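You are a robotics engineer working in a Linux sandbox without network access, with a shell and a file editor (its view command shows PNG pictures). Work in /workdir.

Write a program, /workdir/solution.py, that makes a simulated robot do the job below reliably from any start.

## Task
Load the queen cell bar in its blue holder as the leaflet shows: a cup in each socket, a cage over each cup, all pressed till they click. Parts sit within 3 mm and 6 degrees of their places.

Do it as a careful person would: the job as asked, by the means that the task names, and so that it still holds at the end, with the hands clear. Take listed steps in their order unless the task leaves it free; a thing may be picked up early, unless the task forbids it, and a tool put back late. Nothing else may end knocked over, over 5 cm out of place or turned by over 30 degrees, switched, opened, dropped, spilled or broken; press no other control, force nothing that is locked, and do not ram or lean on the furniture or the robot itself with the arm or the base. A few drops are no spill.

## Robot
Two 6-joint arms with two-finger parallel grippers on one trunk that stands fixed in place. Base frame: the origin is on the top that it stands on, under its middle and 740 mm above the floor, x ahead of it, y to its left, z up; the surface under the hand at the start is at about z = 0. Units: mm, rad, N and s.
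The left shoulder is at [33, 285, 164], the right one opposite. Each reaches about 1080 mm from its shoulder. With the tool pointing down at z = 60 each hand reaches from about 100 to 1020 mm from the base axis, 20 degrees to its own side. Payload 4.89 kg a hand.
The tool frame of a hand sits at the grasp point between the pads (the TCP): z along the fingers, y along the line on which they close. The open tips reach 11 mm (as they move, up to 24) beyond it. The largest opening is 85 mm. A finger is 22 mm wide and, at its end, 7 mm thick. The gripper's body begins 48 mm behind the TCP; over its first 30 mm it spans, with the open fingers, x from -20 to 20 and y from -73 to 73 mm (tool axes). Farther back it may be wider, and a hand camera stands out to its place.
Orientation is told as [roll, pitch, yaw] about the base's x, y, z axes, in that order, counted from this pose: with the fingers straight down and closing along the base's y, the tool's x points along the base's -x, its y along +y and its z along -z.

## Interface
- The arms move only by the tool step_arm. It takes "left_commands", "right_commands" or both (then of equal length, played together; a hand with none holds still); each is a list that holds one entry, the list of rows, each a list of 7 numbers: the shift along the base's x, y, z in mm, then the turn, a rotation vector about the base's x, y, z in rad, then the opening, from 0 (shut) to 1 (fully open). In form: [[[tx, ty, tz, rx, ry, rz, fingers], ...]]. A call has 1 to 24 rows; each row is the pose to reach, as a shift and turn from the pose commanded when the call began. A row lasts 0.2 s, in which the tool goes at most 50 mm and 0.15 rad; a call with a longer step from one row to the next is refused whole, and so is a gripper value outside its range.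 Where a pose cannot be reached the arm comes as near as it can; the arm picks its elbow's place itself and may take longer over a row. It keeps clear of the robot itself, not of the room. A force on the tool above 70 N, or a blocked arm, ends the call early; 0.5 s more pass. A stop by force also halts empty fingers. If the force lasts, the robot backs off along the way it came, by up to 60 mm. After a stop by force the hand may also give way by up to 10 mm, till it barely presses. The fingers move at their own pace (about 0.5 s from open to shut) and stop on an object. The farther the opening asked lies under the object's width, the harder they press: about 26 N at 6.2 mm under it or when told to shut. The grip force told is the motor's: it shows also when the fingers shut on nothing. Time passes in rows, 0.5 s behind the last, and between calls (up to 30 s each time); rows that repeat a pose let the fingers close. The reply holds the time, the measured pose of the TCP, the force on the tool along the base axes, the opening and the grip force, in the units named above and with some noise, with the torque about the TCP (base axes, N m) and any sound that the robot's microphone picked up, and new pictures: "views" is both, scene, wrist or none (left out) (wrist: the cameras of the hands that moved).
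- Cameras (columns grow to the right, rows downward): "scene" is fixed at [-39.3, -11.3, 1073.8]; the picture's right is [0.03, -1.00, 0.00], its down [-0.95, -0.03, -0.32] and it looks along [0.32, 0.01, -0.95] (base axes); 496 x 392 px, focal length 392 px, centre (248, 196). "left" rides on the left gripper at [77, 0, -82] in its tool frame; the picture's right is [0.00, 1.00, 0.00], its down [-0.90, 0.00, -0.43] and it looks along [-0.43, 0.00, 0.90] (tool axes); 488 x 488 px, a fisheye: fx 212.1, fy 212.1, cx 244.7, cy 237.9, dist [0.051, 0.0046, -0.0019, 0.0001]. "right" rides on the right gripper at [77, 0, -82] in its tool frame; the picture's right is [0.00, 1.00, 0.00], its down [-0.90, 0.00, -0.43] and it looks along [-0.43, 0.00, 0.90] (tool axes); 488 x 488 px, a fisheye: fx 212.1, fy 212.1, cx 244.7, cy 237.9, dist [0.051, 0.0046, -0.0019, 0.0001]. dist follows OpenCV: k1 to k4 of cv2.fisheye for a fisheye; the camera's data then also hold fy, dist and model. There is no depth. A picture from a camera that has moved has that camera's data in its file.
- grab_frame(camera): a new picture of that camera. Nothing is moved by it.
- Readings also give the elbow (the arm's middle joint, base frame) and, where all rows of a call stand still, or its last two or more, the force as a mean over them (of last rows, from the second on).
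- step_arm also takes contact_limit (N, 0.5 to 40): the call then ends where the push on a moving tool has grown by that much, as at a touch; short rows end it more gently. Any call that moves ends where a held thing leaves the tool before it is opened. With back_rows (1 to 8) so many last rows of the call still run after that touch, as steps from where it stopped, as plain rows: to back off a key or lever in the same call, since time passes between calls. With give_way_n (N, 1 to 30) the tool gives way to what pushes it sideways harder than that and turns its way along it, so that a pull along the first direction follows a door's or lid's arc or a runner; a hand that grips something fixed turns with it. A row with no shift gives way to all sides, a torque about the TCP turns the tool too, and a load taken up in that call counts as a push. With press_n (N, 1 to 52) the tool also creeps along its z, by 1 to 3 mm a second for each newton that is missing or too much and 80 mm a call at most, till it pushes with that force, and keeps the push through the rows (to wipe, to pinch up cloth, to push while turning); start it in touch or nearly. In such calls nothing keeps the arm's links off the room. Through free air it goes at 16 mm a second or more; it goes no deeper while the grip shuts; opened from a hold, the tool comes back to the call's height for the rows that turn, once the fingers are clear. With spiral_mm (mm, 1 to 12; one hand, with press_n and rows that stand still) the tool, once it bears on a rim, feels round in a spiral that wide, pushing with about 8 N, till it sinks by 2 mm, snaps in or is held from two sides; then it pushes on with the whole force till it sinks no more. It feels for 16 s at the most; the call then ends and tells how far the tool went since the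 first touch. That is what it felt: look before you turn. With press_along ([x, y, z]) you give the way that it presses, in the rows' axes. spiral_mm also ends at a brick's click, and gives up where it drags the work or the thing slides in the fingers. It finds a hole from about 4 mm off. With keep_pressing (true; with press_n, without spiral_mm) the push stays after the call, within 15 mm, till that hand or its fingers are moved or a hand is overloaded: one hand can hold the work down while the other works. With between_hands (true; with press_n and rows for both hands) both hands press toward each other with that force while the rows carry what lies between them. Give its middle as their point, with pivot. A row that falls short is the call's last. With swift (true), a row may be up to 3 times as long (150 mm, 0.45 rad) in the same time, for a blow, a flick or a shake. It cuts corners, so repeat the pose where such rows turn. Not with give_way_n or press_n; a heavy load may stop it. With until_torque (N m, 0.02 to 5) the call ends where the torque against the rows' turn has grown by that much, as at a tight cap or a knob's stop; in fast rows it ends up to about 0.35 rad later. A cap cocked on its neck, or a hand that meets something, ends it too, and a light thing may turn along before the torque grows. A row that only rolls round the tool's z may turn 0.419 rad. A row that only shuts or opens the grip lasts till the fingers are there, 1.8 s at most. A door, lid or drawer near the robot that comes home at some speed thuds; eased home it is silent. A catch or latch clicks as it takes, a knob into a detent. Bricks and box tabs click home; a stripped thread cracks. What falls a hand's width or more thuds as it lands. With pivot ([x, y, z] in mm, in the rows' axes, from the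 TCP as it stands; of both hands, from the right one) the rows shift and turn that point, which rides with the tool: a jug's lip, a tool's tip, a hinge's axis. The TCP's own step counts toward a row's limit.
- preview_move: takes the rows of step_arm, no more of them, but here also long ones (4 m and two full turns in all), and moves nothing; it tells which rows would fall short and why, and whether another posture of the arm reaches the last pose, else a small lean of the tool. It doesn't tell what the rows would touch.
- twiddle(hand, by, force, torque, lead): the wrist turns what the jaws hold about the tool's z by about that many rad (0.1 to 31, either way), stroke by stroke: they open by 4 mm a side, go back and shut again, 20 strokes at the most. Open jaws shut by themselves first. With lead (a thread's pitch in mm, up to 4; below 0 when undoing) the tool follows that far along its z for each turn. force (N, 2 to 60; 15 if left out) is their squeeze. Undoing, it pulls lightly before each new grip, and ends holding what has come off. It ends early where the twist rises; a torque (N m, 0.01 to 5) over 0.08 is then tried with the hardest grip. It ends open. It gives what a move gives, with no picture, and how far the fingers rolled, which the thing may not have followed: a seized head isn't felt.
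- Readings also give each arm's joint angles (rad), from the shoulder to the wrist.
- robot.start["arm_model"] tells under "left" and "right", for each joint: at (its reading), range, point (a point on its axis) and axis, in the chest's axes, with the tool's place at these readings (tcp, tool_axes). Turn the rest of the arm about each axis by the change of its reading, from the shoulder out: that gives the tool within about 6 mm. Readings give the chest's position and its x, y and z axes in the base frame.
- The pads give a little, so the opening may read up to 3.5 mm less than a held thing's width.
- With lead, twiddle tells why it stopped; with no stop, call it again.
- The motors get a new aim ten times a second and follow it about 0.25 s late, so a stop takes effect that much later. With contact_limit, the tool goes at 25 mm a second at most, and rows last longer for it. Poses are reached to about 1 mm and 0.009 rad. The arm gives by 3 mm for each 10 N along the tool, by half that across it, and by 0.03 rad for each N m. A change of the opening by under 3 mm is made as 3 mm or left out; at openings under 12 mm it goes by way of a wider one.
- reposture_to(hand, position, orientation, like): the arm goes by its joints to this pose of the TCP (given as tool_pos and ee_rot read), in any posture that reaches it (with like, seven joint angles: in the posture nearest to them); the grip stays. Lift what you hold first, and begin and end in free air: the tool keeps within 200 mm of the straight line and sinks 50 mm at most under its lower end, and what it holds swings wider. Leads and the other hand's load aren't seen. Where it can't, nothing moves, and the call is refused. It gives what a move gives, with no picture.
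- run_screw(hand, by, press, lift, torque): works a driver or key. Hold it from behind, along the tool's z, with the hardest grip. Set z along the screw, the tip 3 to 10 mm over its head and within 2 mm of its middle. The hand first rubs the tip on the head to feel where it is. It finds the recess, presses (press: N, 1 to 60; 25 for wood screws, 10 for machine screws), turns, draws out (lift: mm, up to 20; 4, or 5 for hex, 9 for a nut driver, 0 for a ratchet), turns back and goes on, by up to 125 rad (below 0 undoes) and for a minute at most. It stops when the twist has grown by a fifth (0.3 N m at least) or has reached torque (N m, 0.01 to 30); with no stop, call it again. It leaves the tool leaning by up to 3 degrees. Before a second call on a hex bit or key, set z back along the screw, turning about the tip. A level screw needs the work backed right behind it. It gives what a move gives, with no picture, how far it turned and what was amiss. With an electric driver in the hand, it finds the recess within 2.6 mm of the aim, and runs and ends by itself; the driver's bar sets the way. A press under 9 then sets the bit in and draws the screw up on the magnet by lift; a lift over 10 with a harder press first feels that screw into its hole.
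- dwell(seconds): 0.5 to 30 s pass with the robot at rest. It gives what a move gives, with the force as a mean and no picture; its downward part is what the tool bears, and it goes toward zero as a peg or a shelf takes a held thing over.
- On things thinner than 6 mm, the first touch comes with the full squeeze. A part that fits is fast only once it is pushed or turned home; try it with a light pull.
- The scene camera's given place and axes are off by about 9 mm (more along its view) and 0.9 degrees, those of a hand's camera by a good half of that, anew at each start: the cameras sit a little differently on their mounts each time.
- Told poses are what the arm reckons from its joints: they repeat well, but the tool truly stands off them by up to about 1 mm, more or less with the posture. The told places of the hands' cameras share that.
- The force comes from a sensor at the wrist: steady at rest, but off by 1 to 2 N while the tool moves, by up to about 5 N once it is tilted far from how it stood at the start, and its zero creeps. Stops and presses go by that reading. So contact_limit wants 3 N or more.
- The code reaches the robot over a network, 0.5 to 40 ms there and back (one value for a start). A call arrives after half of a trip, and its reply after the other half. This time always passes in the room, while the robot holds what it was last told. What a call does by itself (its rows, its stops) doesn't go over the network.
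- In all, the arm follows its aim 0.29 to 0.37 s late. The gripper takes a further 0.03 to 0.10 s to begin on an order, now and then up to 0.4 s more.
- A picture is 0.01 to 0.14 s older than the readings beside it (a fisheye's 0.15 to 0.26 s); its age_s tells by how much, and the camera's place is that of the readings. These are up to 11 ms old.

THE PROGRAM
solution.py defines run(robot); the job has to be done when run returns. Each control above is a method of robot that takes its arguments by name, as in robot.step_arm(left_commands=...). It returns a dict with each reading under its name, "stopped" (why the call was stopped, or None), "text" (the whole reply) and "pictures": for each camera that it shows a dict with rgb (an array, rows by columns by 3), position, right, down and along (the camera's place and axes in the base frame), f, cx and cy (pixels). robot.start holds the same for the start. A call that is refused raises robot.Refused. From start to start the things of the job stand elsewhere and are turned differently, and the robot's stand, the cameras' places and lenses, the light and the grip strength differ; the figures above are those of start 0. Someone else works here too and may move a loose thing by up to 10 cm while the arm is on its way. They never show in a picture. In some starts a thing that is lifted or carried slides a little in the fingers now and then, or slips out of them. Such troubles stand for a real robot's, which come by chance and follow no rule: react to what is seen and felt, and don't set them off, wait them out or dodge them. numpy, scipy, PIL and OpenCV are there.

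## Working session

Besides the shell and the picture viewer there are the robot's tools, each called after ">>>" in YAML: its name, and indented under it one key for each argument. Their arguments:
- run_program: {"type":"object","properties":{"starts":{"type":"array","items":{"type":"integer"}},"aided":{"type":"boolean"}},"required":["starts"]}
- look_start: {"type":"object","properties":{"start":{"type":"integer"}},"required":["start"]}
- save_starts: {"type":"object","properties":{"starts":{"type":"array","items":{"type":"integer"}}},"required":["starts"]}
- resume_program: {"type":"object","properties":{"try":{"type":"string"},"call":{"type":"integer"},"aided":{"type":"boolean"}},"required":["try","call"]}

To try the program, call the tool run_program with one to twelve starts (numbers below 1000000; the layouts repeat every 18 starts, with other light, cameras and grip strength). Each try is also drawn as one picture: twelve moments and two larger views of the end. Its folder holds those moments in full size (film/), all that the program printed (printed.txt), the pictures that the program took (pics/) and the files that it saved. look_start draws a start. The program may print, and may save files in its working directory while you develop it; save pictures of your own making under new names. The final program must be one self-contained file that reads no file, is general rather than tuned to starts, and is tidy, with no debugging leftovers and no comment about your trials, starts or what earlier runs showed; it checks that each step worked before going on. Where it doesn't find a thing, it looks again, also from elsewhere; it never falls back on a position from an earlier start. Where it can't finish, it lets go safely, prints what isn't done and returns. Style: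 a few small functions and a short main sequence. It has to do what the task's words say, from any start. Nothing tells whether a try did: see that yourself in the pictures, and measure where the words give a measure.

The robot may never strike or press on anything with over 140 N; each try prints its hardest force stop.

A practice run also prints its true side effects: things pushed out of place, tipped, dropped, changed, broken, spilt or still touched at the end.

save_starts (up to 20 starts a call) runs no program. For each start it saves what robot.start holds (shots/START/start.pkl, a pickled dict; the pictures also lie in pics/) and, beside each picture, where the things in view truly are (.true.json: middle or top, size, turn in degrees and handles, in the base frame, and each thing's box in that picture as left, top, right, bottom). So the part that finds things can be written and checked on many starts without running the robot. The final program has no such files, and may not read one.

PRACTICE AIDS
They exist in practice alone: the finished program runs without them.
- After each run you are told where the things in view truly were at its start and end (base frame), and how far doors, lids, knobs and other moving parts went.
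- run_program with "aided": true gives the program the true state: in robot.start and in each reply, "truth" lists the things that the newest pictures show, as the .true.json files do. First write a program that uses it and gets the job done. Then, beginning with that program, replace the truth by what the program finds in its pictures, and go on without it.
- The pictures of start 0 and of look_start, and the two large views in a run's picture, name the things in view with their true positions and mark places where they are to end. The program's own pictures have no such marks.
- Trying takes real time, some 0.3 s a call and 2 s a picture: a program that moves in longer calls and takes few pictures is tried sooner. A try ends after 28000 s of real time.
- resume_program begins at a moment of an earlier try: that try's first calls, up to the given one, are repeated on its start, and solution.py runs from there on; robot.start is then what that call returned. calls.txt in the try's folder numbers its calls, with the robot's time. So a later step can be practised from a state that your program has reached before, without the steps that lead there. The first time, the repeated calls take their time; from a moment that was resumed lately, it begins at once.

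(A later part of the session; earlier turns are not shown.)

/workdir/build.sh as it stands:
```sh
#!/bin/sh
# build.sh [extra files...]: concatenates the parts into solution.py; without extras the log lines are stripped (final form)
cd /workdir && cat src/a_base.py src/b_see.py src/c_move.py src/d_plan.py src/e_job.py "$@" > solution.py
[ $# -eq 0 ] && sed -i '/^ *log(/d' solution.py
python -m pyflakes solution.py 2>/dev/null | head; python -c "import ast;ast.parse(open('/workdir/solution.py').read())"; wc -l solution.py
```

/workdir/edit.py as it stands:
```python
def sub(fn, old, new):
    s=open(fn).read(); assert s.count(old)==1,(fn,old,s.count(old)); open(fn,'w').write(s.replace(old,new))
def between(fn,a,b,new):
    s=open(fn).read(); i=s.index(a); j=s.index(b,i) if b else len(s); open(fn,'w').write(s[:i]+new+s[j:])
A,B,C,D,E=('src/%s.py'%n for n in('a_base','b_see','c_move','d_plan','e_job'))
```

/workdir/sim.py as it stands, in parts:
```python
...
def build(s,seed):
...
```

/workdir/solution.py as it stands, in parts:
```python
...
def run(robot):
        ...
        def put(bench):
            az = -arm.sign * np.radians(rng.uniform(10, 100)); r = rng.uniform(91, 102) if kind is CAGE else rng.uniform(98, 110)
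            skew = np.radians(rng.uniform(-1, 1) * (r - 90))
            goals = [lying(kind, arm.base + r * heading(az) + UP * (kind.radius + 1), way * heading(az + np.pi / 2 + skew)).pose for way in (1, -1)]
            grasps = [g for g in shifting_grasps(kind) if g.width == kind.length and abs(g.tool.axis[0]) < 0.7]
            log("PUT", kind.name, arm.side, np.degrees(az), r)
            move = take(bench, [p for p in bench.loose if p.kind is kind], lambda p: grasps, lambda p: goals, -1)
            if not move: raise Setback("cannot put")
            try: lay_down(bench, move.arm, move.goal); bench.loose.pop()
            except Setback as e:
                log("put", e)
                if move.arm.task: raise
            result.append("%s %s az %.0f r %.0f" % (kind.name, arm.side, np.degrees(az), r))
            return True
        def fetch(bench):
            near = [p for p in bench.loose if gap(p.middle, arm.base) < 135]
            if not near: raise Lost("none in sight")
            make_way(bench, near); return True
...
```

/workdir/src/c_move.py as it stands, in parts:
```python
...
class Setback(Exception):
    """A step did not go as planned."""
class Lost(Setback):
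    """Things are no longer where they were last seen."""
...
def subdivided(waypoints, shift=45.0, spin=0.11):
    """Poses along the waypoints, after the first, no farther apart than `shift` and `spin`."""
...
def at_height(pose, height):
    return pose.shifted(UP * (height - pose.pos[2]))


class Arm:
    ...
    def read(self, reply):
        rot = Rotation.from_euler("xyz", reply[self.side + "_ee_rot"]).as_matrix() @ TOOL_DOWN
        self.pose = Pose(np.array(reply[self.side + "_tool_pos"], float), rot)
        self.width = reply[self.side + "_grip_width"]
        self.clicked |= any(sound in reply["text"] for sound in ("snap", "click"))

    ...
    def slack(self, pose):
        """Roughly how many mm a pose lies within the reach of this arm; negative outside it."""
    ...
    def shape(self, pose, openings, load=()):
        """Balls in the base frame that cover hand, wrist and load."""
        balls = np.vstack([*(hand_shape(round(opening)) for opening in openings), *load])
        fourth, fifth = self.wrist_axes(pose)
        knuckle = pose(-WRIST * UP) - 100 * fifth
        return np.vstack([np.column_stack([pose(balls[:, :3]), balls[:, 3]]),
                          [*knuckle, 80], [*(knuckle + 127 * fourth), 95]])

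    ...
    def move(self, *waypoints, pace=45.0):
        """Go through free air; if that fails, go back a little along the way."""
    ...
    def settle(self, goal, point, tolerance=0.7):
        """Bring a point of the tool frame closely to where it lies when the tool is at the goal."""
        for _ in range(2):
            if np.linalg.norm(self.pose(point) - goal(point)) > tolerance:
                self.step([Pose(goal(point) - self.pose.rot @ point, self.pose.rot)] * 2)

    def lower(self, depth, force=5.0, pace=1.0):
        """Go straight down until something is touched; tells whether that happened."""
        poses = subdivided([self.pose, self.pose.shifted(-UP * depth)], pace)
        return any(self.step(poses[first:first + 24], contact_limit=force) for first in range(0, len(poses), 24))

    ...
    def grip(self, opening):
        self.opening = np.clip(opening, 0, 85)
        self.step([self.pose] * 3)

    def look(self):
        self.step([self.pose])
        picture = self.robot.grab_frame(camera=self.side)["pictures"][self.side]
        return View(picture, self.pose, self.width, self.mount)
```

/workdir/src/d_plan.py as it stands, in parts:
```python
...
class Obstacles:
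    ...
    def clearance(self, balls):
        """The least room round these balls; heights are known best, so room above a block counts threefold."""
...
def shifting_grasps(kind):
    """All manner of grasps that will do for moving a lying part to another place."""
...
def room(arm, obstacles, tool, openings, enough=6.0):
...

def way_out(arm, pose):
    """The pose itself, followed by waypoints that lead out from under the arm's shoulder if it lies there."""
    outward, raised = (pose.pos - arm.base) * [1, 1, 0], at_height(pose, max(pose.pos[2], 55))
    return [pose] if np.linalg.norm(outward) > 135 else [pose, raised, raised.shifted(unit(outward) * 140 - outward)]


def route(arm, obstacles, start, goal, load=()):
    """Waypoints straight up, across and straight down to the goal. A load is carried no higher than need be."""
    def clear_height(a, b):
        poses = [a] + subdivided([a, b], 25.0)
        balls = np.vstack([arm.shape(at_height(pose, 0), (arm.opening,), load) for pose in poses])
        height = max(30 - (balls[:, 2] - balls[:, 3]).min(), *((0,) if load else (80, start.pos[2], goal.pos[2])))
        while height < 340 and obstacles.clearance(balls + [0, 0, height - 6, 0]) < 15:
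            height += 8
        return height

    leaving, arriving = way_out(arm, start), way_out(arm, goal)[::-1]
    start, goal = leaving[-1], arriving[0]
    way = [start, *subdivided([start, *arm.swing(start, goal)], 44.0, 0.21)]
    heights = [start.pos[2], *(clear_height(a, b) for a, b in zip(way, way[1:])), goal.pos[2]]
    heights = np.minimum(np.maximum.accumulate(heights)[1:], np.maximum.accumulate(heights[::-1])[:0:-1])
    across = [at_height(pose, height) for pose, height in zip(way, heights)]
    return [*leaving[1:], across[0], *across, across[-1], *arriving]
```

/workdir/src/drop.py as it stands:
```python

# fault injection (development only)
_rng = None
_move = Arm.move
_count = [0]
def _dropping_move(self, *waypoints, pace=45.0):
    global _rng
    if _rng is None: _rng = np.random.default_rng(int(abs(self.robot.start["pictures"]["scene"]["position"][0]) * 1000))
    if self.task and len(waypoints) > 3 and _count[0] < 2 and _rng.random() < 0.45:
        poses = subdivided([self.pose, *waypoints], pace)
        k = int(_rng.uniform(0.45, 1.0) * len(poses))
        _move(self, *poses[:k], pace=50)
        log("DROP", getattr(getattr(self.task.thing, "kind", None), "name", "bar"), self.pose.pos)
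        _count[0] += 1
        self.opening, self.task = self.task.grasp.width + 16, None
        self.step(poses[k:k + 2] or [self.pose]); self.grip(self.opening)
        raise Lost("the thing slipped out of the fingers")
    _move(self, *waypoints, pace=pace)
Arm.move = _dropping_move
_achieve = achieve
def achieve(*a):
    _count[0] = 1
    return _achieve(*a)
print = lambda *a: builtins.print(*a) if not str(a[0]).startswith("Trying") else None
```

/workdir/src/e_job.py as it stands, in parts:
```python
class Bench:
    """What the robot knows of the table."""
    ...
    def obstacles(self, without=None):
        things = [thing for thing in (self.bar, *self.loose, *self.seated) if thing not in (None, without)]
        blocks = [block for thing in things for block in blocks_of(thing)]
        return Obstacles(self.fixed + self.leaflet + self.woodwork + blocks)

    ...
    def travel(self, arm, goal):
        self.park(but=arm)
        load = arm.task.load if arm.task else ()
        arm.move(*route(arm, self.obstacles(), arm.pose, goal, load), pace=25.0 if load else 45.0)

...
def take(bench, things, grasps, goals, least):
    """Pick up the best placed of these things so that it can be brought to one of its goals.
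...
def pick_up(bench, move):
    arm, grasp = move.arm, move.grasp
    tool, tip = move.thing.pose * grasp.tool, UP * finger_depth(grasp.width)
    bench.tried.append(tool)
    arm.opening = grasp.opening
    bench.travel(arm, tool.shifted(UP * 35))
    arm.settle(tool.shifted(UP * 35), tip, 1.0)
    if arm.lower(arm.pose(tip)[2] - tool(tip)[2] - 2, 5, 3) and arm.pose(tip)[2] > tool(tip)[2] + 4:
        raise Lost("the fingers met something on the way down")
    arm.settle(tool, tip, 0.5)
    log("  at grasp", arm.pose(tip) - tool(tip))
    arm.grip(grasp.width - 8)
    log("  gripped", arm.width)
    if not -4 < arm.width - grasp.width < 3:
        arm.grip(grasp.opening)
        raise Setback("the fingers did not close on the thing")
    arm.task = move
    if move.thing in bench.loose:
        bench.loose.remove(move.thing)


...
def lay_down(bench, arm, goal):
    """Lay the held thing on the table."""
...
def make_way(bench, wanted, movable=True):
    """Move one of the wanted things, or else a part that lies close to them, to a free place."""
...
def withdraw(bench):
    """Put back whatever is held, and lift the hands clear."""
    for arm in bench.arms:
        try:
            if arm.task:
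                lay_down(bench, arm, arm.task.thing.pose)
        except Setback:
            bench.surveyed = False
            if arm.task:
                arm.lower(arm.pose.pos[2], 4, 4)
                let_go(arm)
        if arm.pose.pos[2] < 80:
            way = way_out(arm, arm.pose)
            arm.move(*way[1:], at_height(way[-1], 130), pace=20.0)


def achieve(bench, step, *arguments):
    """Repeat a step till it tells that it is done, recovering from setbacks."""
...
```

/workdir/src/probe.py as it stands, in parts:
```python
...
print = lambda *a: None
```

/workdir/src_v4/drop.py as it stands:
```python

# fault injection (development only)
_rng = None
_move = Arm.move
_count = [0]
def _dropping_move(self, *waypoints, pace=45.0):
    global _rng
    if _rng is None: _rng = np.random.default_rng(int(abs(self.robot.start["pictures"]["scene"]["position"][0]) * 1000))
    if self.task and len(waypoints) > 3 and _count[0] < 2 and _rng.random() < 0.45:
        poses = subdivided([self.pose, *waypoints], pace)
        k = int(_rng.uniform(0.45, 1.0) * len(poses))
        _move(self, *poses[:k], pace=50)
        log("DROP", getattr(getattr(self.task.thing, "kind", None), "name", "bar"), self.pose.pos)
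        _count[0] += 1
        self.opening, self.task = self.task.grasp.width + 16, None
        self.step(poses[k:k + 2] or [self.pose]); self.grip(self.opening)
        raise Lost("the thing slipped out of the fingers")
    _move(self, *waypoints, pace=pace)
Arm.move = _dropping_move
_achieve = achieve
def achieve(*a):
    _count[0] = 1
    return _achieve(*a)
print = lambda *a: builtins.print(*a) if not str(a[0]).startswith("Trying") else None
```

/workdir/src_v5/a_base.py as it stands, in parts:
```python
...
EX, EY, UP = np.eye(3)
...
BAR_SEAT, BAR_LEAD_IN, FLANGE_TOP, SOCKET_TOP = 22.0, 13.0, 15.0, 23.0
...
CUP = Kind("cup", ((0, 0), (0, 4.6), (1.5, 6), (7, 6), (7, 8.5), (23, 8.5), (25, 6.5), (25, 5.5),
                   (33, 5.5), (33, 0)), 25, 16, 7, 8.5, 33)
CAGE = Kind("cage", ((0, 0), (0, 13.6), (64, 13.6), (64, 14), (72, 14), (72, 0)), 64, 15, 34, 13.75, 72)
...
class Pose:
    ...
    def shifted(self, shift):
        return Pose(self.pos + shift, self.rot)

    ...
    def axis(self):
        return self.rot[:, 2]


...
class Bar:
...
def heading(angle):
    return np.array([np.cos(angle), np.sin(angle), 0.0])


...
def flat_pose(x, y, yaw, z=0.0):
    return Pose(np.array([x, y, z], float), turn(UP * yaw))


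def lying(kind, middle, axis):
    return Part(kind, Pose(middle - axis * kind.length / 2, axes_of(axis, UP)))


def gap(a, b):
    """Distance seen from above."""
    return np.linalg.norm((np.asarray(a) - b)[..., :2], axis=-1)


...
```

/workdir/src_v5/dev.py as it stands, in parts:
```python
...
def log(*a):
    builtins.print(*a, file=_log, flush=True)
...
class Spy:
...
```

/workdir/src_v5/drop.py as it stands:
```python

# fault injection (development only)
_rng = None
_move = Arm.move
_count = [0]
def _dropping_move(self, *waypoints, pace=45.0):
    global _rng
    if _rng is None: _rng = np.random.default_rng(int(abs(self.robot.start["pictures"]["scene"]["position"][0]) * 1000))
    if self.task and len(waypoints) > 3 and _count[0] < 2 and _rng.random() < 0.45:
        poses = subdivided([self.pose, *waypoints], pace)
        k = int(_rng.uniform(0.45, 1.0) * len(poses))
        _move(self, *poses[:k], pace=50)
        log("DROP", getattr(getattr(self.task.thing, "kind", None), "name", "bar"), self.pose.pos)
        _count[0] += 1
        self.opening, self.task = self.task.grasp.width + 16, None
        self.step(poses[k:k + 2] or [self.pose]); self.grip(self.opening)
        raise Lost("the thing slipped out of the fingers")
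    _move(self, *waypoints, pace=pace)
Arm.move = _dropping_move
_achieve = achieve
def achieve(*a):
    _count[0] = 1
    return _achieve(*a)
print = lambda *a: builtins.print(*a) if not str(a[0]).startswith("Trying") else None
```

```bash
cd /workdir && cat runs/031_*/printed.txt; grep -v "shot\|part " runs/031_start310/log.txt | cut -c1-200 | head -40;  grep -v "shot\|part " runs/031_start313/log.txt | cut -c1-200 | tail -5
```

```text
calibrated left [340.32  39.71   0.06] [-2.15 -7.12  5.65 -0.01  0.   -0.01] 0.971875
calibrated right [339.43  39.7   -0.06] [  6.14  -0.69 -11.04   0.01   0.01  -0.  ] 1.0
bar [ 102.49 -158.66    0.49] [-0.22  0.98  0.  ] 0.9801980198019802
surveyed 10 bar [ 102.49 -158.66    0.  ] leaflet [510.  38.   0.] [(array([340., 304.]), 20), (array([ 338., -224.]), 10), (array([339., 609.]), 45), (array([ 519., -575.]), 45)]
PUT cage right 85.2851666364942 96.09454004152593
move right 4.2 [ 455.05 -238.1    13.75] tool [ 0.44 -0.69 -0.57] [ 0.31 -0.48  0.82] to [ 103.9  -324.42   14.75] [-0.   -0.82 -0.57] 85
  #68 preview right hand would fall short: row 23, 24 (row 23: the arm would meet the robot's body; short by 9.0 mm and 0.0 rad; another posture of the arm reaches 
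  #69 preview right hand would fall short: row 23, 24 (row 23: the arm would meet the robot's body; short by 12.0 mm and 0.0 rad; no clear posture reaches the last 
SETBACK on a closer look there is no room for the fingers
PUT cage right 77.09722359552482 96.40768634885046
SETBACK cannot put
PUT cage right 66.37189238764108 99.16779251007169
SETBACK cannot put
PUT cage right 50.012662754029776 97.18067955664701
SETBACK cannot put
PUT cage right 86.14943037785781 100.77698982074507
SETBACK cannot put
PUT cage right 13.592972493643234 94.23000176114516
SETBACK cannot put
PUT cage right 61.912156083242344 93.7516283746608
SETBACK cannot put
PUT cage right 35.08925642407678 97.35309185274681
SETBACK cannot put
PUT cage right 74.70705894915088 100.23529422271808
SETBACK cannot put
PUT cage right 55.82441709843617 91.40983889625302
SETBACK cannot put
PUT cage right 60.13991654280202 97.63746643003793
SETBACK cannot put
PUT cage right 58.99475759441117 92.78266761133644
SETBACK cannot put
PUT cage right 63.79998582836243 97.05636283860161
SETBACK cannot put
PUT cage right 65.5762218806893 101.86368056950585
SETBACK cannot put
PUT cage right 49.38187994677441 91.06030372981246
SETBACK cannot put
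PUT cage right 30.15337078806849 99.70437418640935
SETBACK cannot put
PUT cage right 21.417454447404204 100.76739517413
SETBACK cannot put
PUT cup left -12.615397307547497 99.94121011697328
SETBACK cannot put
PUT cup left -93.85222108626319 98.35159254121864
SETBACK cannot put
```

```bash
cd /workdir && python3 - <<'E'
exec(open('edit.py').read())
between(D,"def way_out(arm, pose):","def route(",'''def drawn_back(arm, pose):
    """The pose itself or, if it lies under the arm's shoulder, the same drawn back along the fingers."""
    return pose.shifted(-60 * pose.axis) if gap(pose.pos, arm.base) < 135 else pose


''')
sub(D,'''    leaving, arriving = way_out(arm, start), way_out(arm, goal)[::-1]
    start, goal = leaving[-1], arriving[0]
''','''    start, goal, end = drawn_back(arm, start), drawn_back(arm, goal), goal
''')
sub(D,"    return [*leaving[1:], across[0], *across, across[-1], *arriving]","    return [start, across[0], *across, across[-1], goal, end]")
sub(E,"            way = way_out(arm, arm.pose)\n            arm.move(*way[1:], at_height(way[-1], 130), pace=20.0)",
"            back = drawn_back(arm, arm.pose)\n            arm.move(back, at_height(back, 130), pace=20.0)")
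sub(E,'''    bench.travel(arm, tool.shifted(UP * 35))
    arm.settle(tool.shifted(UP * 35), tip, 1.0)
    if arm.lower(arm.pose(tip)[2] - tool(tip)[2] - 2, 5, 3) and arm.pose(tip)[2] > tool(tip)[2] + 4:
''','''    above = at_height(drawn_back(arm, tool), tool.pos[2] + 35)
    bench.travel(arm, above)
    arm.settle(above, tip, 1.0)
    touched = arm.lower(arm.pose(tip)[2] - tool(tip)[2] - 2, 5, 3, (tool.pos - above.pos) / 35)
    if touched and arm.pose(tip)[2] > tool(tip)[2] + 4:
''')
sub(C,'''    def lower(self, depth, force=5.0, pace=1.0):
        """Go straight down until something is touched; tells whether that happened."""
        poses = subdivided([self.pose, self.pose.shifted(-UP * depth)], pace)''','''    def lower(self, depth, force=5.0, pace=1.0, way=-UP):
        """Go down in a straight line until something is touched; tells whether that happened."""
        poses = subdivided([self.pose, self.pose.shifted(way * depth)], pace)''')
E
cat > t_ring.py <<'E'
import sys
sys.argv=sys.argv[:1]
exec(open('sim.py').read().split("if __name__")[0])
b=build(15,0); b.loose=[]; b.bar=Bar(b.holder*flat_pose(0,0,0,BAR_SEAT)); obst=b.obstacles(); arm=b.arms[0]
for K,rs in ((CAGE,(89,94,100,108,116)),(CUP,(84,90,96,104,112))):
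  for az in (0,45,87,110):
    row=[]
    for r in rs:
        p=lying(K,arm.base+r*heading(np.radians(az))+UP*K.radius,heading(np.radians(az+90)))
        best=max(((room(arm,obst,p.pose*g.tool,(g.opening,g.width)),-g.cost,g) for g in shifting_grasps(K) if arm.slack(p.pose*g.tool)>-20),key=lambda t:t[:2],default=None)
        if best:
            g=best[2]; t=p.pose*g.tool; balls=arm.shape(t,(g.opening,g.width)); cl=[obst.clearance(balls[i:i+1]) for i in range(len(balls))]
            row.append('r%d %.0f (slack %.0f obst %.0f floor %.0f) w%d'%(r,best[0],arm.slack(t),min(cl),(balls[:,2]-balls[:,3]).min(),g.width))
    print(K.name,az,' | '.join(row))
E
python3 t_ring.py
```

```text
cage 0 r89 3 (slack 35 obst 6 floor 1) w72 | r94 5 (slack 37 obst 7 floor 6) w72 | r100 6 (slack 43 obst 13 floor 6) w72 | r108 6 (slack 51 obst 20 floor 6) w72 | r116 6 (slack 59 obst 28 floor 6) w72
cage 45 r89 3 (slack 35 obst 6 floor 1) w72 | r94 5 (slack 37 obst 7 floor 6) w72 | r100 6 (slack 43 obst 13 floor 6) w72 | r108 6 (slack 51 obst 20 floor 6) w72 | r116 6 (slack 59 obst 28 floor 6) w72
cage 87 r89 3 (slack 35 obst 6 floor 1) w72 | r94 5 (slack 37 obst 7 floor 6) w72 | r100 6 (slack 43 obst 13 floor 6) w72 | r108 6 (slack 51 obst 8 floor 6) w72 | r116 5 (slack 20 obst 26 floor 6) w72
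cage 110 r89 3 (slack 35 obst 6 floor 1) w72 | r94 5 (slack 37 obst 7 floor 6) w72 | r100 6 (slack 43 obst 13 floor 6) w72 | r108 6 (slack 47 obst 17 floor 4) w72 | r116 6 (slack 55 obst 16 floor 4) w72
cup 0 r84 -8 (slack 33 obst -8 floor 2) w33 | r90 -2 (slack 40 obst -2 floor 2) w33 | r96 4 (slack 46 obst 4 floor 2) w33 | r104 5 (slack 54 obst 12 floor 2) w33 | r112 5 (slack 62 obst 20 floor 2) w33
cup 45 r84 -8 (slack 33 obst -8 floor 2) w33 | r90 -2 (slack 40 obst -2 floor 2) w33 | r96 4 (slack 46 obst 4 floor 2) w33 | r104 5 (slack 54 obst 12 floor 2) w33 | r112 5 (slack 62 obst 20 floor 2) w33
cup 87 r84 -8 (slack 33 obst -8 floor 2) w33 | r90 -2 (slack 40 obst -2 floor 2) w33 | r96 4 (slack 46 obst 4 floor 2) w33 | r104 5 (slack 54 obst 5 floor 2) w33 | r112 5 (slack 22 obst 18 floor 2) w33
cup 110 r84 -8 (slack 33 obst -8 floor 2) w33 | r90 -2 (slack 40 obst -2 floor 2) w33 | r96 4 (slack 46 obst 4 floor 2) w33 | r104 5 (slack 54 obst 12 floor 2) w33 | r112 5 (slack 62 obst 12 floor 2) w33
```

```bash
cd /workdir && cat > src/probe.py <<'E'

def run(robot):
    robot = Spy(robot); bench = Bench(robot)
    rng = np.random.default_rng(int(abs(robot.start["pictures"]["scene"]["position"][0]) * 1000))
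    achieve(bench, lambda b: True)
    result = []
    for n in range(3):
        arm = bench.arms[n % 2]
        kind = CAGE if n < 2 else CUP
        grasps = [g for g in shifting_grasps(kind) if g.width == kind.length and abs(g.tool.axis[0]) < 0.7]
        def stage(bench):
            obst = bench.obstacles()
            goals = [lying(kind, arm.base + R * heading(a) + UP * (kind.radius + 1), w * heading(a + np.pi / 2)).pose
                     for R in (150, 175) for a in -arm.sign * np.radians(range(-30, 100, 15)) for w in (1, -1)]
            goals = [p for p in goals if obst.clearance(np.array([[*p(UP * kind.length / 2)[:2], 0, 0]])) > 50
                     and any(room(arm, obst, p * g.tool, (g.opening,)) > 3 for g in grasps)]
            move = take(bench, [p for p in bench.loose if p.kind is kind], lambda p: shifting_grasps(kind), lambda p: goals, 0)
            if not move: raise Setback("cannot stage")
            lay_down(bench, move.arm, move.goal); return True
        def put(bench):
            az = -arm.sign * np.radians(rng.uniform(10, 100)); r = rng.uniform(91, 102) if kind is CAGE else rng.uniform(96, 108)
            skew = np.radians(rng.uniform(-1, 1) * (r - 90))
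            goals = [lying(kind, arm.base + r * heading(az) + UP * (kind.radius + 1), way * heading(az + np.pi / 2 + skew)).pose for way in (1, -1)]
            log("PUT", kind.name, arm.side, np.degrees(az), r)
            bench.tried.clear()
            move = take(bench, [p for p in bench.loose if p.kind is kind], lambda p: grasps, lambda p: goals, -1)
            if not move: raise Setback("cannot put")
            bench.travel(arm, move.goal.shifted(UP * 6) * move.grasp.tool); arm.lower(9, 4, 1.5)
            arm.task = None; arm.grip(move.grasp.opening); arm.move(drawn_back(arm, arm.pose), pace=10)
            result.append("%s %s az %.0f r %.0f" % (kind.name, arm.side, np.degrees(az), r))
            bench.tried.clear()
            return True
        def fetch(bench):
            near = [p for p in bench.loose if gap(p.middle, arm.base) < 135]
            if not near: raise Lost("none in sight")
            make_way(bench, near); return True
        try:
            if achieve(bench, stage) and achieve(bench, put):
                bench.surveyed = False
                result.append("fetched" if achieve(bench, fetch) else "FAILED")
        except Exception:
            log(traceback.format_exc()); result.append("CRASH")
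    builtins.print(*result, sep="; ")
print = lambda *a: None
E
./build.sh src/dev.py src/probe.py
```

```text
1448 solution.py
```

>>> run_program:
  starts: [310,311,312]
  aided: true

```text
start 310: the program ran to its end; ended at 806 s after 389 calls; force stops 0; side effects: none; picture: runs/032_start310/film.png
truly, at the start (base frame, mm): cell bar middle [103.0, -159.0, 12.0], turned -77.0 degrees; queen cell cup middle [250.0, 396.0, 9.0], turned 44.0 degrees; roller cage middle [243.0, -141.0, 14.0], turned 167.0 degrees; queen cell cup middle [466.0, 153.0, 9.0], turned 173.0 degrees; roller cage middle [448.0, -304.0, 14.0], turned 101.0 degrees; queen cell cup middle [422.0, 320.0, 9.0], turned 76.0 degrees; roller cage middle [456.0, -238.0, 14.0], turned 32.0 degrees; queen cell cup middle [214.0, 287.0, 9.0], turned -78.0 degrees; roller cage middle [273.0, -40.0, 14.0], turned 104.0 degrees; queen cell cup middle [423.0, 260.0, 9.0], turned -54.0 degrees; roller cage middle [423.0, 10.0, 14.0], turned 179.0 degrees; cell bar leaflet middle [609.0, 33.0, 133.0], turned -93.0 degrees; cage rack middle [340.0, -225.0, 11.0], turned -90.0 degrees
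truly, at the end (base frame, mm): cell bar middle [103.0, -159.0, 12.0], turned -77.0 degrees; queen cell cup middle [205.0, -215.0, 9.0], turned -30.0 degrees; roller cage middle [243.0, -141.0, 14.0], turned 167.0 degrees; queen cell cup middle [466.0, 153.0, 9.0], turned 173.0 degrees; roller cage middle [448.0, -304.0, 14.0], turned 101.0 degrees; queen cell cup middle [422.0, 320.0, 9.0], turned 76.0 degrees; roller cage middle [456.0, -238.0, 14.0], turned 32.0 degrees; queen cell cup middle [214.0, 287.0, 9.0], turned -78.0 degrees; roller cage middle [295.0, -381.0, 14.0], turned 180.0 degrees; queen cell cup middle [423.0, 260.0, 9.0], turned -54.0 degrees; roller cage middle [423.0, 10.0, 14.0], turned 179.0 degrees; cage rack middle [340.0, -225.0, 11.0], turned -90.0 degrees; frame bottom bar middle [370.0, 625.0, 25.0], turned -90.0 degrees; frame top bar middle [310.0, 625.0, 30.0], turned -90.0 degrees; bar rest middle [340.0, 625.0, 10.0], turned -90.0 degrees; cup rack middle [340.0, 305.0, 10.0], turned -90.0 degrees
cage right az 56 r 91; fetched; cup right az 60 r 103; fetched

start 311: the program ran to its end; ended at 1003 s after 512 calls; force stops 0; side effects: none; picture: runs/032_start311/film.png
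truly, at the start (base frame, mm): cell bar middle [136.0, 42.0, 12.0], turned -94.0 degrees; queen cell cup middle [252.0, 269.0, 9.0], turned 62.0 degrees; roller cage middle [459.0, -99.0, 14.0], turned -121.0 degrees; queen cell cup middle [223.0, 353.0, 9.0], turned 63.0 degrees; roller cage middle [228.0, -250.0, 14.0], turned -107.0 degrees; queen cell cup middle [467.0, 244.0, 9.0], turned -150.0 degrees; roller cage middle [465.0, -273.0, 14.0], turned 23.0 degrees; queen cell cup middle [185.0, 252.0, 9.0], turned -55.0 degrees; roller cage middle [233.0, -305.0, 14.0], turned -162.0 degrees; queen cell cup middle [302.0, 13.0, 21.0], turned 95.0 degrees; roller cage middle [459.0, -212.0, 14.0], turned -180.0 degrees; cell bar leaflet middle [599.0, 40.0, 133.0], turned -90.0 degrees
truly, at the end (base frame, mm): cell bar middle [136.0, 42.0, 12.0], turned -94.0 degrees; queen cell cup middle [460.0, -305.0, 9.0], turned -120.0 degrees; roller cage middle [459.0, -99.0, 14.0], turned -121.0 degrees; queen cell cup middle [223.0, 353.0, 9.0], turned 63.0 degrees; roller cage middle [190.0, -199.0, 14.0], turned -90.0 degrees; queen cell cup middle [467.0, 244.0, 9.0], turned -150.0 degrees; roller cage middle [234.0, 190.0, 14.0], turned 121.0 degrees; queen cell cup middle [185.0, 252.0, 9.0], turned -55.0 degrees; roller cage middle [233.0, -305.0, 14.0], turned -162.0 degrees; queen cell cup middle [302.0, 13.0, 21.0], turned 95.0 degrees; roller cage middle [459.0, -212.0, 14.0], turned -180.0 degrees; cage rack middle [330.0, -224.0, 11.0], turned -91.0 degrees; frame bottom bar middle [370.0, 625.0, 25.0], turned -90.0 degrees; frame top bar middle [310.0, 625.0, 30.0], turned -90.0 degrees; bar rest middle [340.0, 625.0, 10.0], turned -90.0 degrees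; cell bar leaflet middle [599.0, 40.0, 133.0], turned -90.0 degrees
cage right az 93 r 96; fetched; cage left az -11 r 101; fetched; cup right az 91 r 105; fetched

start 312: the program ran to its end; ended at 814 s after 430 calls; force stops 0; side effects: none; picture: runs/032_start312/film.png
truly, at the start (base frame, mm): cell bar middle [135.0, -11.0, 12.0], turned 72.0 degrees; queen cell cup middle [409.0, 34.0, 9.0], turned -164.0 degrees; roller cage middle [449.0, 65.0, 14.0], turned -80.0 degrees; queen cell cup middle [391.0, 409.0, 9.0], turned 29.0 degrees; roller cage middle [196.0, -224.0, 14.0], turned -117.0 degrees; queen cell cup middle [156.0, 180.0, 9.0], turned -126.0 degrees; roller cage middle [490.0, -205.0, 14.0], turned 6.0 degrees; queen cell cup middle [435.0, 205.0, 9.0], turned 47.0 degrees; roller cage middle [290.0, 57.0, 26.0], turned 149.0 degrees; queen cell cup middle [417.0, 103.0, 9.0], turned -5.0 degrees; roller cage middle [192.0, 10.0, 14.0], turned 138.0 degrees; cell bar leaflet middle [602.0, 8.0, 133.0], turned -91.0 degrees; cage rack middle [401.0, -274.0, 11.0], turned -62.0 degrees; cup rack middle [340.0, 305.0, 10.0], turned -90.0 degrees
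truly, at the end (base frame, mm): cell bar middle [135.0, -11.0, 12.0], turned 72.0 degrees; queen cell cup middle [409.0, 34.0, 9.0], turned -164.0 degrees; roller cage middle [449.0, 65.0, 14.0], turned -80.0 degrees; queen cell cup middle [391.0, 409.0, 9.0], turned 29.0 degrees; roller cage middle [189.0, -230.0, 14.0], turned 180.0 degrees; queen cell cup middle [156.0, 180.0, 9.0], turned -126.0 degrees; roller cage middle [219.0, 250.0, 14.0], turned -179.0 degrees; queen cell cup middle [435.0, 205.0, 9.0], turned 47.0 degrees; roller cage middle [284.0, 55.0, 23.0], turned -153.0 degrees; queen cell cup middle [417.0, 103.0, 9.0], turned -5.0 degrees; roller cage middle [191.0, 10.0, 14.0], turned 138.0 degrees; cup rack middle [340.0, 305.0, 10.0], turned -90.0 degrees; cage rack middle [401.0, -274.0, 11.0], turned -62.0 degrees; frame top bar middle [310.0, 625.0, 30.0], turned -90.0 degrees; bar rest middle [340.0, 625.0, 10.0], turned -90.0 degrees; frame bottom bar middle [370.0, 625.0, 25.0], turned -90.0 degrees
cage right az 55 r 100; fetched; cage left az -51 r 100; fetched
```

```bash
cd /workdir && cat runs/032_*/printed.txt; grep -v "shot\|part " runs/032_start310/log.txt | cut -c1-200 | uniq | head -70
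```

```text
cage right az 56 r 91; fetched; cup right az 60 r 103; fetched
cage right az 93 r 96; fetched; cage left az -11 r 101; fetched; cup right az 91 r 105; fetched
cage right az 55 r 100; fetched; cage left az -51 r 100; fetched
calibrated left [340.6   39.89   0.07] [-2.16 -6.86  5.55 -0.01  0.   -0.01] 0.9652996845425867
calibrated right [339.55  39.5   -0.05] [  6.38  -0.85 -10.9    0.     0.01   0.  ] 1.0
bar [ 103.15 -158.64    0.38] [-0.22  0.98  0.  ] 0.9801488833746899
surveyed 10 bar [ 103.15 -158.64    0.  ] leaflet [510.  36.   0.] [(array([340., 304.]), 20), (array([ 340., -224.]), 10), (array([340., 609.]), 45), (array([ 519., -575.]), 45), (array([586.41, 178.
move right 7.1 [273.02 -40.02  13.75] tool [ 0.33  0.08 -0.94] [ 0.24 -0.97 -0.  ] to [ 193.55 -538.68   14.75] [-0.3   0.17 -0.94] 41.5
move right 7.2 [272.62 -39.98  13.75] tool [-0.36 -0.09 -0.93] [-0.9  -0.22  0.37] to [ 229.55 -476.32   14.75] [-0.32  0.19 -0.93] 85
  #73 t163 {'contact_limit': 5} [271.0, -39.9, 27.5] F [0.7, -1.1, 0.9] w 85.1 []
  at grasp [ 0.04  0.23 -0.03]
  gripped 71.7
  #78 t178 {'contact_limit': 4} [210.2, -506.7, 24.8] F [0.7, -1.2, 1.0] w 71.7 ["stopped in row 17 (right hand): the force on the tool changed by as much as was asked; the commanded pose now lies on 
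PUT cage right 85.2851666364942 96.09454004152593
move right 7.8 [ 211.55 -507.5    14.75] tool [-0.71  0.41 -0.57] [-0.5   0.29  0.82] to [  31.9  -324.04   14.75] [-0.   -0.82 -0.57] 85
  #89 preview right hand would fall short: row 24 (row 24: the arm would meet the robot's body; short by 15.0 mm and 0.0 rad; no clear posture reaches the last pose
move right 5.7 [ 214.08 -508.77   13.75] tool [-0.71  0.41 -0.57] [-0.5   0.28  0.82] to [  31.9  -324.04   14.75] [-0.   -0.82 -0.57] 85
  #92 t196 {'contact_limit': 5} [221.4, -512.8, 21.8] F [1.4, 0.8, 0.1] w 85.1 []
  at grasp [ 0.69 -0.35 -0.3 ]
  gripped 72.0
  #96 t204 {} [254.6, -308.9, 54.7] F [0.6, -1.5, -0.4] w 64.1 ['stopped in row 19 (right hand): the held thing left the tool; the commanded pose is now the measured one']
SETBACK the thing slipped out of the fingers
bar [ 103.2  -158.72    0.52] [-0.22  0.98 -0.01] 0.9705882352941176
surveyed 10 bar [ 103.2  -158.72    0.  ] leaflet [510.  38.   0.] [(array([340., 304.]), 20), (array([ 340., -224.]), 10), (array([340., 609.]), 45), (array([ 433., -575.]), 45)]
PUT cage right 77.09722359552482 96.40768634885046
  #124 preview right hand would fall short: row 24 (row 24: the arm would meet the robot's body; short by 16.0 mm and 0.0 rad; no clear posture reaches the last pose
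  #125 preview right hand would fall short: row 24 (row 24: the arm would meet the robot's body; short by 13.0 mm and 0.0 rad; no clear posture reaches the last pose
  #126 preview right hand would fall short: row 24 (row 24: the arm would meet the robot's body; short by 13.0 mm and 0.0 rad; no clear posture reaches the last pose
SETBACK cannot put
PUT cage right 66.37189238764108 99.16779251007169
move right 8.1 [ 248.02 -347.08   13.75] tool [-0.8  -0.16 -0.57] [-0.56 -0.11  0.82] to [  66.3  -315.82   14.75] [-0.3  -0.76 -0.57] 85
move right 8.1 [ 248.5  -347.05   13.75] tool [-0.8  -0.16 -0.57] [-0.56 -0.11  0.82] to [  66.3  -315.82   14.75] [-0.3  -0.76 -0.57] 85
  #138 t293 {'contact_limit': 5} [249.3, -346.7, 24.4] F [0.3, -0.7, 0.1] w 85.1 []
  at grasp [-0.68  0.18  0.37]
  gripped 72.0
  #143 t302 {} [105.8, -315.8, 38.3] F [-1.5, -1.7, 0.3] w 72.0 ["right hand out of reach, approached as far as the arm can: row 1 (row 1: the arm would meet the robot's body; short by 16.0 mm and 0.0
SETBACK the right arm did not get there: out of reach
  #146 t312 {'contact_limit': 4} [249.4, -346.8, 21.5] F [1.3, -0.4, -0.1] w 72.0 ["stopped in row 17 (right hand): the force on the tool changed by as much as was asked; the commanded pose now lies o
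PUT cage right 50.012662754029776 97.18067955664701
move right 7.0 [ 248.5  -347.05   13.75] tool [-0.8  -0.16 -0.57] [-0.56 -0.11  0.82] to [  93.71 -323.86   14.75] [-0.49 -0.65 -0.57] 85
move right 7.0 [ 251.95 -346.15   13.75] tool [-0.8  -0.15 -0.57] [-0.56 -0.11  0.82] to [  93.71 -323.86   14.75] [-0.49 -0.65 -0.57] 85
  #159 t330 {'contact_limit': 5} [253.4, -346.1, 23.8] F [0.5, -0.2, -1.1] w 85.1 []
  at grasp [ 0.14 -0.23  0.69]
  gripped 72.0
  #163 t338 {} [131.7, -332.9, 38.1] F [2.1, 2.1, -0.5] w 72.0 ["right hand out of reach, approached as far as the arm can: row 17 (row 17: the arm would meet the robot's body; short by 16.0 mm and 0.
SETBACK the right arm did not get there: out of reach
  #166 t347 {'contact_limit': 4} [253.1, -345.6, 22.7] F [0.9, -0.5, 1.0] w 72.0 ["stopped in row 17 (right hand): the force on the tool changed by as much as was asked; the commanded pose now lies on
PUT cage right 86.14943037785781 100.77698982074507
  #169 preview right hand would fall short: row 23 (row 23: the arm would meet the robot's body; short by 19.0 mm and 0.0 rad; no clear posture reaches the last pose
  #170 preview right hand would fall short: row 23 (row 23: the arm would meet the robot's body; short by 14.0 mm and 0.0 rad; no clear posture reaches the last pose
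move right 3.1 [ 251.95 -346.15   13.75] tool [-0.8  -0.15 -0.57] [-0.56 -0.11  0.82] to [  30.8  -320.92   14.75] [ 0.03 -0.82 -0.57] 85
SETBACK on a closer look there is no room for the fingers
PUT cage right 13.592972493643234 94.23000176114516
  #180 preview right hand would fall short: row 20 (row 20: the arm would meet the robot's body; short by 11.0 mm and 0.0 rad; no clear posture reaches the last pose
move right 5.7 [ 252.05 -345.9    13.75] tool [-0.8  -0.16 -0.57] [-0.56 -0.11  0.82] to [ 142.41 -363.04   14.75] [-0.79 -0.21 -0.57] 85
  #189 preview right hand would fall short: row 17 (row 17: the arm would meet the robot's body; short by 13.0 mm and 0.0 rad; no clear posture reaches the last pose
move right 1.2 [ 251.84 -345.74   13.75] tool [-0.8  -0.16 -0.57] [-0.56 -0.11  0.82] to [ 142.41 -363.04   14.75] [-0.79 -0.21 -0.57] 85
  #192 t376 {'contact_limit': 5} [259.6, -344.3, 21.8] F [0.4, -0.2, -0.3] w 85.1 []
  at grasp [-0.1  -0.07  0.19]
  gripped 72.0
  #196 t383 {} [172.4, -392.2, 35.3] F [0.6, -0.6, -0.9] w 72.0 ["right hand out of reach, approached as far as the arm can: row 13 (row 13: the arm would meet the robot's body; short by 16.0 mm and 0
SETBACK the right arm did not get there: out of reach
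  #199 t391 {'contact_limit': 4} [259.7, -344.7, 19.8] F [0.3, -0.1, 0.8] w 72.0 ["stopped in row 17 (right hand): the force on the tool changed by as much as was asked; the commanded pose now lies on
PUT cage right 61.912156083242344 93.7516283746608
move right 6.7 [ 251.84 -345.74   13.75] tool [-0.8  -0.16 -0.57] [-0.56 -0.11  0.82] to [  72.04 -321.     14.75] [-0.37 -0.73 -0.57] 85
move right 6.7 [ 251.34 -346.13   13.75] tool [-0.8  -0.16 -0.57] [-0.56 -0.11  0.82] to [  72.04 -321.     14.75] [-0.37 -0.73 -0.57] 85
  #212 t410 {'contact_limit': 5} [256.3, -345.4, 26.5] F [0.5, -0.4, 0.1] w 85.1 []
  at grasp [-0.04  0.04 -0.39]
  gripped 72.0
  #216 t418 {} [114.2, -318.8, 41.7] F [2.3, 4.7, -0.5] w 72.0 ["right hand out of reach, approached as far as the arm can: row 1 (row 1: the arm would meet the robot's body; short by 19.0 mm and 0.0 
SETBACK the right arm did not get there: out of reach
  #219 t427 {'contact_limit': 4} [256.4, -345.9, 26.4] F [0.9, 0.1, -0.1] w 72.0 ["stopped in row 15 (right hand): the force on the tool changed by as much as was asked; the commanded pose now lies on
PUT cage right 35.08925642407678 97.35309185274681
```

```bash
cd /workdir && for s in 310 311 312; do echo == $s; python3 - $s <<'E'
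import sys,re
L=[l for l in open('runs/032_start%s/log.txt'%sys.argv[1]).read().split('\n') if not l.startswith(('  shot','   part','bar ','calib'))]
# print from the last PUT before each successful put to the next stage
for i,l in enumerate(L):
    if "'contact_limit': 4" in l and i+1<len(L) and not L[i+1].startswith('PUT') and any(x.startswith('PUT') for x in L[max(0,i-9):i]) and not any('SETBACK' in x for x in L[i-2:i]):
        for x in L[i+1:i+14]:
            print(x[:150])
            if "'contact_limit': 4" in x: break
        print('--')
E
done; grep -n "hardest press\|met something" runs/032_*/log.txt | cut -c1-200; grep -n "^move.* \[2[89][0-9]\.[0-9]* *5[0-9]" -A6 runs/032_start312/log.txt | cut -c1-170 | head -30
```

```text
== 310
surveyed 10 bar [ 103.07 -158.4     0.  ] leaflet [510.  38.   0.] [(array([340., 304.]), 20), (array([ 338., -224.]), 10), (array([340., 608.]), 45),
move right 8.2 [ 117.16 -331.76   13.75] tool [-0.46 -0.68 -0.57] [-0.32 -0.47  0.82] to [ 295.   -344.     14.75] [-0.82  0.   -0.57] 85
move right 8.2 [ 117.66 -332.08   13.75] tool [-0.46 -0.68 -0.57] [-0.32 -0.48  0.82] to [ 295.   -344.     14.75] [-0.82  0.   -0.57] 85
  #295 t570 {'contact_limit': 5} [119.8, -328.7, 23.8] F [-0.6, -1.9, -0.1] w 85.1 []
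  at grasp [-0.13  0.2  -0.26]
  gripped 72.0
  #299 t581 {'contact_limit': 4} [296.8, -380.4, 21.5] F [1.5, -0.4, 0.4] w 72.0 ["stopped in row 17 (right hand): the force on the tool changed by as
--
surveyed 10 bar [ 103.45 -158.89    0.  ] leaflet [510.  36.   0.] [(array([ 340., -224.]), 10), (array([340., 304.]), 20), (array([340., 609.]), 45),
move right 5.5 [ 114.09 -320.66    8.5 ] tool [-0.26 -0.78 -0.57] [-0.18 -0.54  0.82] to [ 196.75 -229.29    9.5 ] [-0.71  0.41 -0.57] 46
move right 5.5 [ 114.29 -321.24    8.5 ] tool [-0.26 -0.78 -0.57] [-0.18 -0.54  0.82] to [ 196.75 -229.29    9.5 ] [-0.71  0.41 -0.57] 46
  #381 t787 {'contact_limit': 5} [118.2, -306.8, 25.8] F [-0.8, -2.3, 0.3] w 45.9 []
  at grasp [0.49 0.02 0.49]
  gripped 32.8
  #387 t802 {'contact_limit': 4} [215.5, -221.0, 23.4] F [2.4, 1.1, 0.1] w 32.8 ["stopped in row 17 (right hand): the force on the tool changed by as 
--
== 311
surveyed 9 bar [136.98  40.82  -0.  ] leaflet [500.  40.   0.] [(array([340., 304.]), 20), (array([ 330., -224.]), 10), (array([339., 613.]), 45), (ar
MISSED roller cage [55.0, -313.0, 14.0] tilt 90 holder [-286.92 -351.67   13.98] shots 20
SETBACK none in sight
surveyed 10 bar [137.01  41.08  -0.  ] leaflet [502.  40.   0.] [(array([ 330., -226.]), 10), (array([340., 304.]), 20), (array([341.28, 587.93]), 45)
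move right 8.2 [  54.54 -313.87   13.75] tool [-0.03 -0.82 -0.57] [-0.02 -0.57  0.82] to [ 154.   -200.     14.75] [ 0.   -0.82 -0.57] 85
move right 8.2 [  54.9  -313.43   13.75] tool [-0.04 -0.82 -0.57] [-0.03 -0.57  0.82] to [ 154.   -200.     14.75] [ 0.   -0.82 -0.57] 85
  #198 t387 {'contact_limit': 5} [54.7, -309.0, 24.4] F [-0.3, -0.1, 1.5] w 85.1 []
  at grasp [ 0.43 -0.51 -0.48]
  gripped 71.8
  #203 t398 {'contact_limit': 4} [190.3, -198.6, 21.8] F [0.1, -0.3, 2.4] w 71.8 ["stopped in row 17 (right hand): the force on the tool changed by as
--
surveyed 10 bar [136.56  40.8   -0.  ] leaflet [500.  40.   0.] [(array([340., 304.]), 20), (array([ 330., -224.]), 10), (array([339., 603.]), 45), (a
move left 8.1 [170.33 392.88  13.75] tool [-0.66  0.14 -0.74] [-0.73  0.15  0.67] to [203.82 172.    14.75] [-0.33  0.58 -0.74] 85
move left 8.2 [171.71 393.42  13.75] tool [-0.65  0.14 -0.74] [-0.73  0.15  0.67] to [203.82 172.    14.75] [-0.33  0.58 -0.74] 85
  #323 t620 {'contact_limit': 5} [174.1, 392.6, 23.8] F [0.5, -1.0, 1.1] w 85.1 []
  at grasp [-0.02  0.13 -0.21]
  gripped 71.8
  #327 t631 {'contact_limit': 4} [234.1, 190.4, 22.0] F [-0.3, 0.0, 2.6] w 71.8 ["stopped in row 17 (left hand): the force on the tool changed by as m
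--
surveyed 10 bar [136.74  40.96  -0.  ] leaflet [500.  40.   0.] [(array([340., 304.]), 20), (array([ 330., -224.]), 10), (array([338., 604.]), 45), (a
  #489 preview right hand would fall short: row 12 (row 12: the arm would meet the robot's body; short by 126.0 mm and 0.0 rad; another posture of the
move right 5.3 [  58.8  -311.72    8.5 ] tool [-0.05 -0.67 -0.74] [-0.06 -0.74  0.67] to [ 220.  -111.5    9.5] [-0.67  0.   -0.74] 46
move right 5.0 [  59.21 -311.39    8.5 ] tool [-0.01 -0.67 -0.74] [ 0.01  0.74 -0.67] to [ 445.71 -296.75    9.5 ] [ 0.33  0.58 -0.74] 46
  #503 t980 {'contact_limit': 5} [59.6, -300.4, 28.9] F [0.5, 0.3, 1.8] w 46.4 []
  at grasp [-0.52 -0.17  0.36]
  gripped 33.1
  #510 t1000 {'contact_limit': 4} [456.2, -312.6, 25.7] F [-1.2, 0.6, -3.4] w 33.1 ["stopped in row 17 (right hand): the force on the tool changed by 
--
== 312
surveyed 10 bar [135.29 -11.13   0.  ] leaflet [504.  12.   0.] [(array([ 402., -274.]), 10), (array([340., 304.]), 20), (array([338., 613.]), 45), (a
move right 8.1 [ 121.88 -332.81   13.75] tool [-0.37 -0.73 -0.57] [-0.26 -0.51  0.82] to [ 190.   -266.     14.75] [-0.82  0.   -0.57] 85
move right 8.2 [ 121.98 -331.66   13.75] tool [-0.36 -0.74 -0.57] [-0.25 -0.51  0.82] to [ 190.   -266.     14.75] [-0.82  0.   -0.57] 85
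  #270 t497 {'contact_limit': 5} [123.7, -328.9, 24.1] F [0.4, 0.4, 2.5] w 85.2 []
  at grasp [ 0.18  0.22 -0.36]
  gripped 72.0
  #274 t509 {'contact_limit': 4} [190.9, -230.3, 21.4] F [-1.0, 1.8, 4.0] w 72.0 ["stopped in row 17 (right hand): the force on the tool changed by as
--
surveyed 10 bar [135.  -11.3   0. ] leaflet [504.  10.   0.] [(array([340., 304.]), 20), (array([ 402., -274.]), 10), (array([338., 611.]), 45), (arra
move left 8.2 [129.57 333.84  13.75] tool [-0.42  0.7  -0.57] [-0.3   0.49  0.82] to [220.   286.    14.75] [-0.82  0.   -0.57] 85
move left 8.2 [130.41 334.59  13.75] tool [-0.42  0.7  -0.57] [-0.3   0.49  0.82] to [220.   286.    14.75] [-0.82  0.   -0.57] 85
  #424 t799 {'contact_limit': 5} [132.8, 331.1, 24.0] F [0.4, -0.8, 1.2] w 84.7 []
  at grasp [ 0.16 -0.41  0.13]
  gripped 72.0
  #428 t811 {'contact_limit': 4} [220.8, 250.4, 22.1] F [-0.1, -0.5, 1.7] w 72.0 ["stopped in row 17 (left hand): the force on the tool changed by as 
--
187:move left 6.1 [290.41  56.95  26.67] tool [ 0.42  0.7  -0.57] [0.31 0.48 0.82] to [100.98 324.6   14.75] [-0.61  0.55 -0.57] 85
188-  shot 48 left [295.5 -13.6  80.1] cpu 78
189-  shot 49 left [226.7  25.2  79.6] cpu 78
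190-   part cage [290.28  57.18  25.62] [ 0.86 -0.52 -0.  ] 0.95
191-   part cup [408.6   34.72   9.84] [-0.96 -0.27  0.01] 0.9
192-   part cage [191.98   8.92  13.29] [ 0.66  0.75 -0.02] 0.87
193-   part cup [415.78 102.72  11.69] [-0.11 -0.99  0.03] 0.81
194:move left 5.3 [290.28  57.18  25.62] tool [ 0.42  0.7  -0.57] [0.3  0.49 0.82] to [100.98 324.6   14.75] [-0.61  0.55 -0.57] 85
195-  #326 t603 {'contact_limit': 5} [287.7, 53.2, 37.8] F [-0.3, 0.4, 1.2] w 85.2 []
196-  at grasp [-0.17 -0.01 -0.6 ]
197-  gripped 72.0
198-  #331 t614 {} [141.2, 337.4, 41.2] F [11.3, -10.8, 9.6] w 72.0 ["left hand out of reach, approached as far as the arm can: row 5 (row 5: the arm would meet the robot
199-SETBACK the left arm did not get there: out of reach
200-  #335 t625 {'contact_limit': 4} [288.2, 53.3, 36.1] F [-0.7, 0.4, 2.9] w 72.0 ["stopped in row 17 (left hand): the force on the tool changed by as much as was asked;
```

```bash
cd /workdir; (timeout 550 python3 sim.py 5 0 3 6 9 12 15 & timeout 550 python3 sim.py 6 1 4 7 10 13 16; wait); ./build.sh src/dev.py src/drop.py
```

```text
0 ok cu12 | | | | cu10 | cu2 cu11 | | | | ca12 | ca11 | 14s []
1 ok cu11 | | | | cu11 | cu10 | | ca11 | ca10 | ca10 | ca7 | 21s []
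3 ok cu7 | | | | | cu11 | | | | ca12 | ca10 | 12s []
4 ok | | | | cu11 | cu10 | | | | ca12 | ca9 | 12s []
6 ok ca12 | | cu11 | cu11 | cu9 | cu6 | | | | ca11 | ca9 | 20s []
7 incomplete
10 ok cu10 | | | | cu11 | cu7 | | | ca9 | ca11 | ca7 | 17s []
9 ok ca12 ca10 | | | cu11 | cu10 | cu10 | | | | ca12 | ca11 | 19s []
13 ok cu4 | | cu10 | cu7 | cu5 | cu4 | | ca12 | ca11 | ca11 | ca8 | 29s []
12 ok ca11 ca11 | | | | cu11 | cu9 | | | | | ca11 | 15s []
16 ok | | | cu11 | cu10 | cu9 | | | | ca12 | ca8 | 14s []
15 ok cu11 ca11 cu7 | | | | | cu11 | | | | | ca11 | 14s []
1428 solution.py
```

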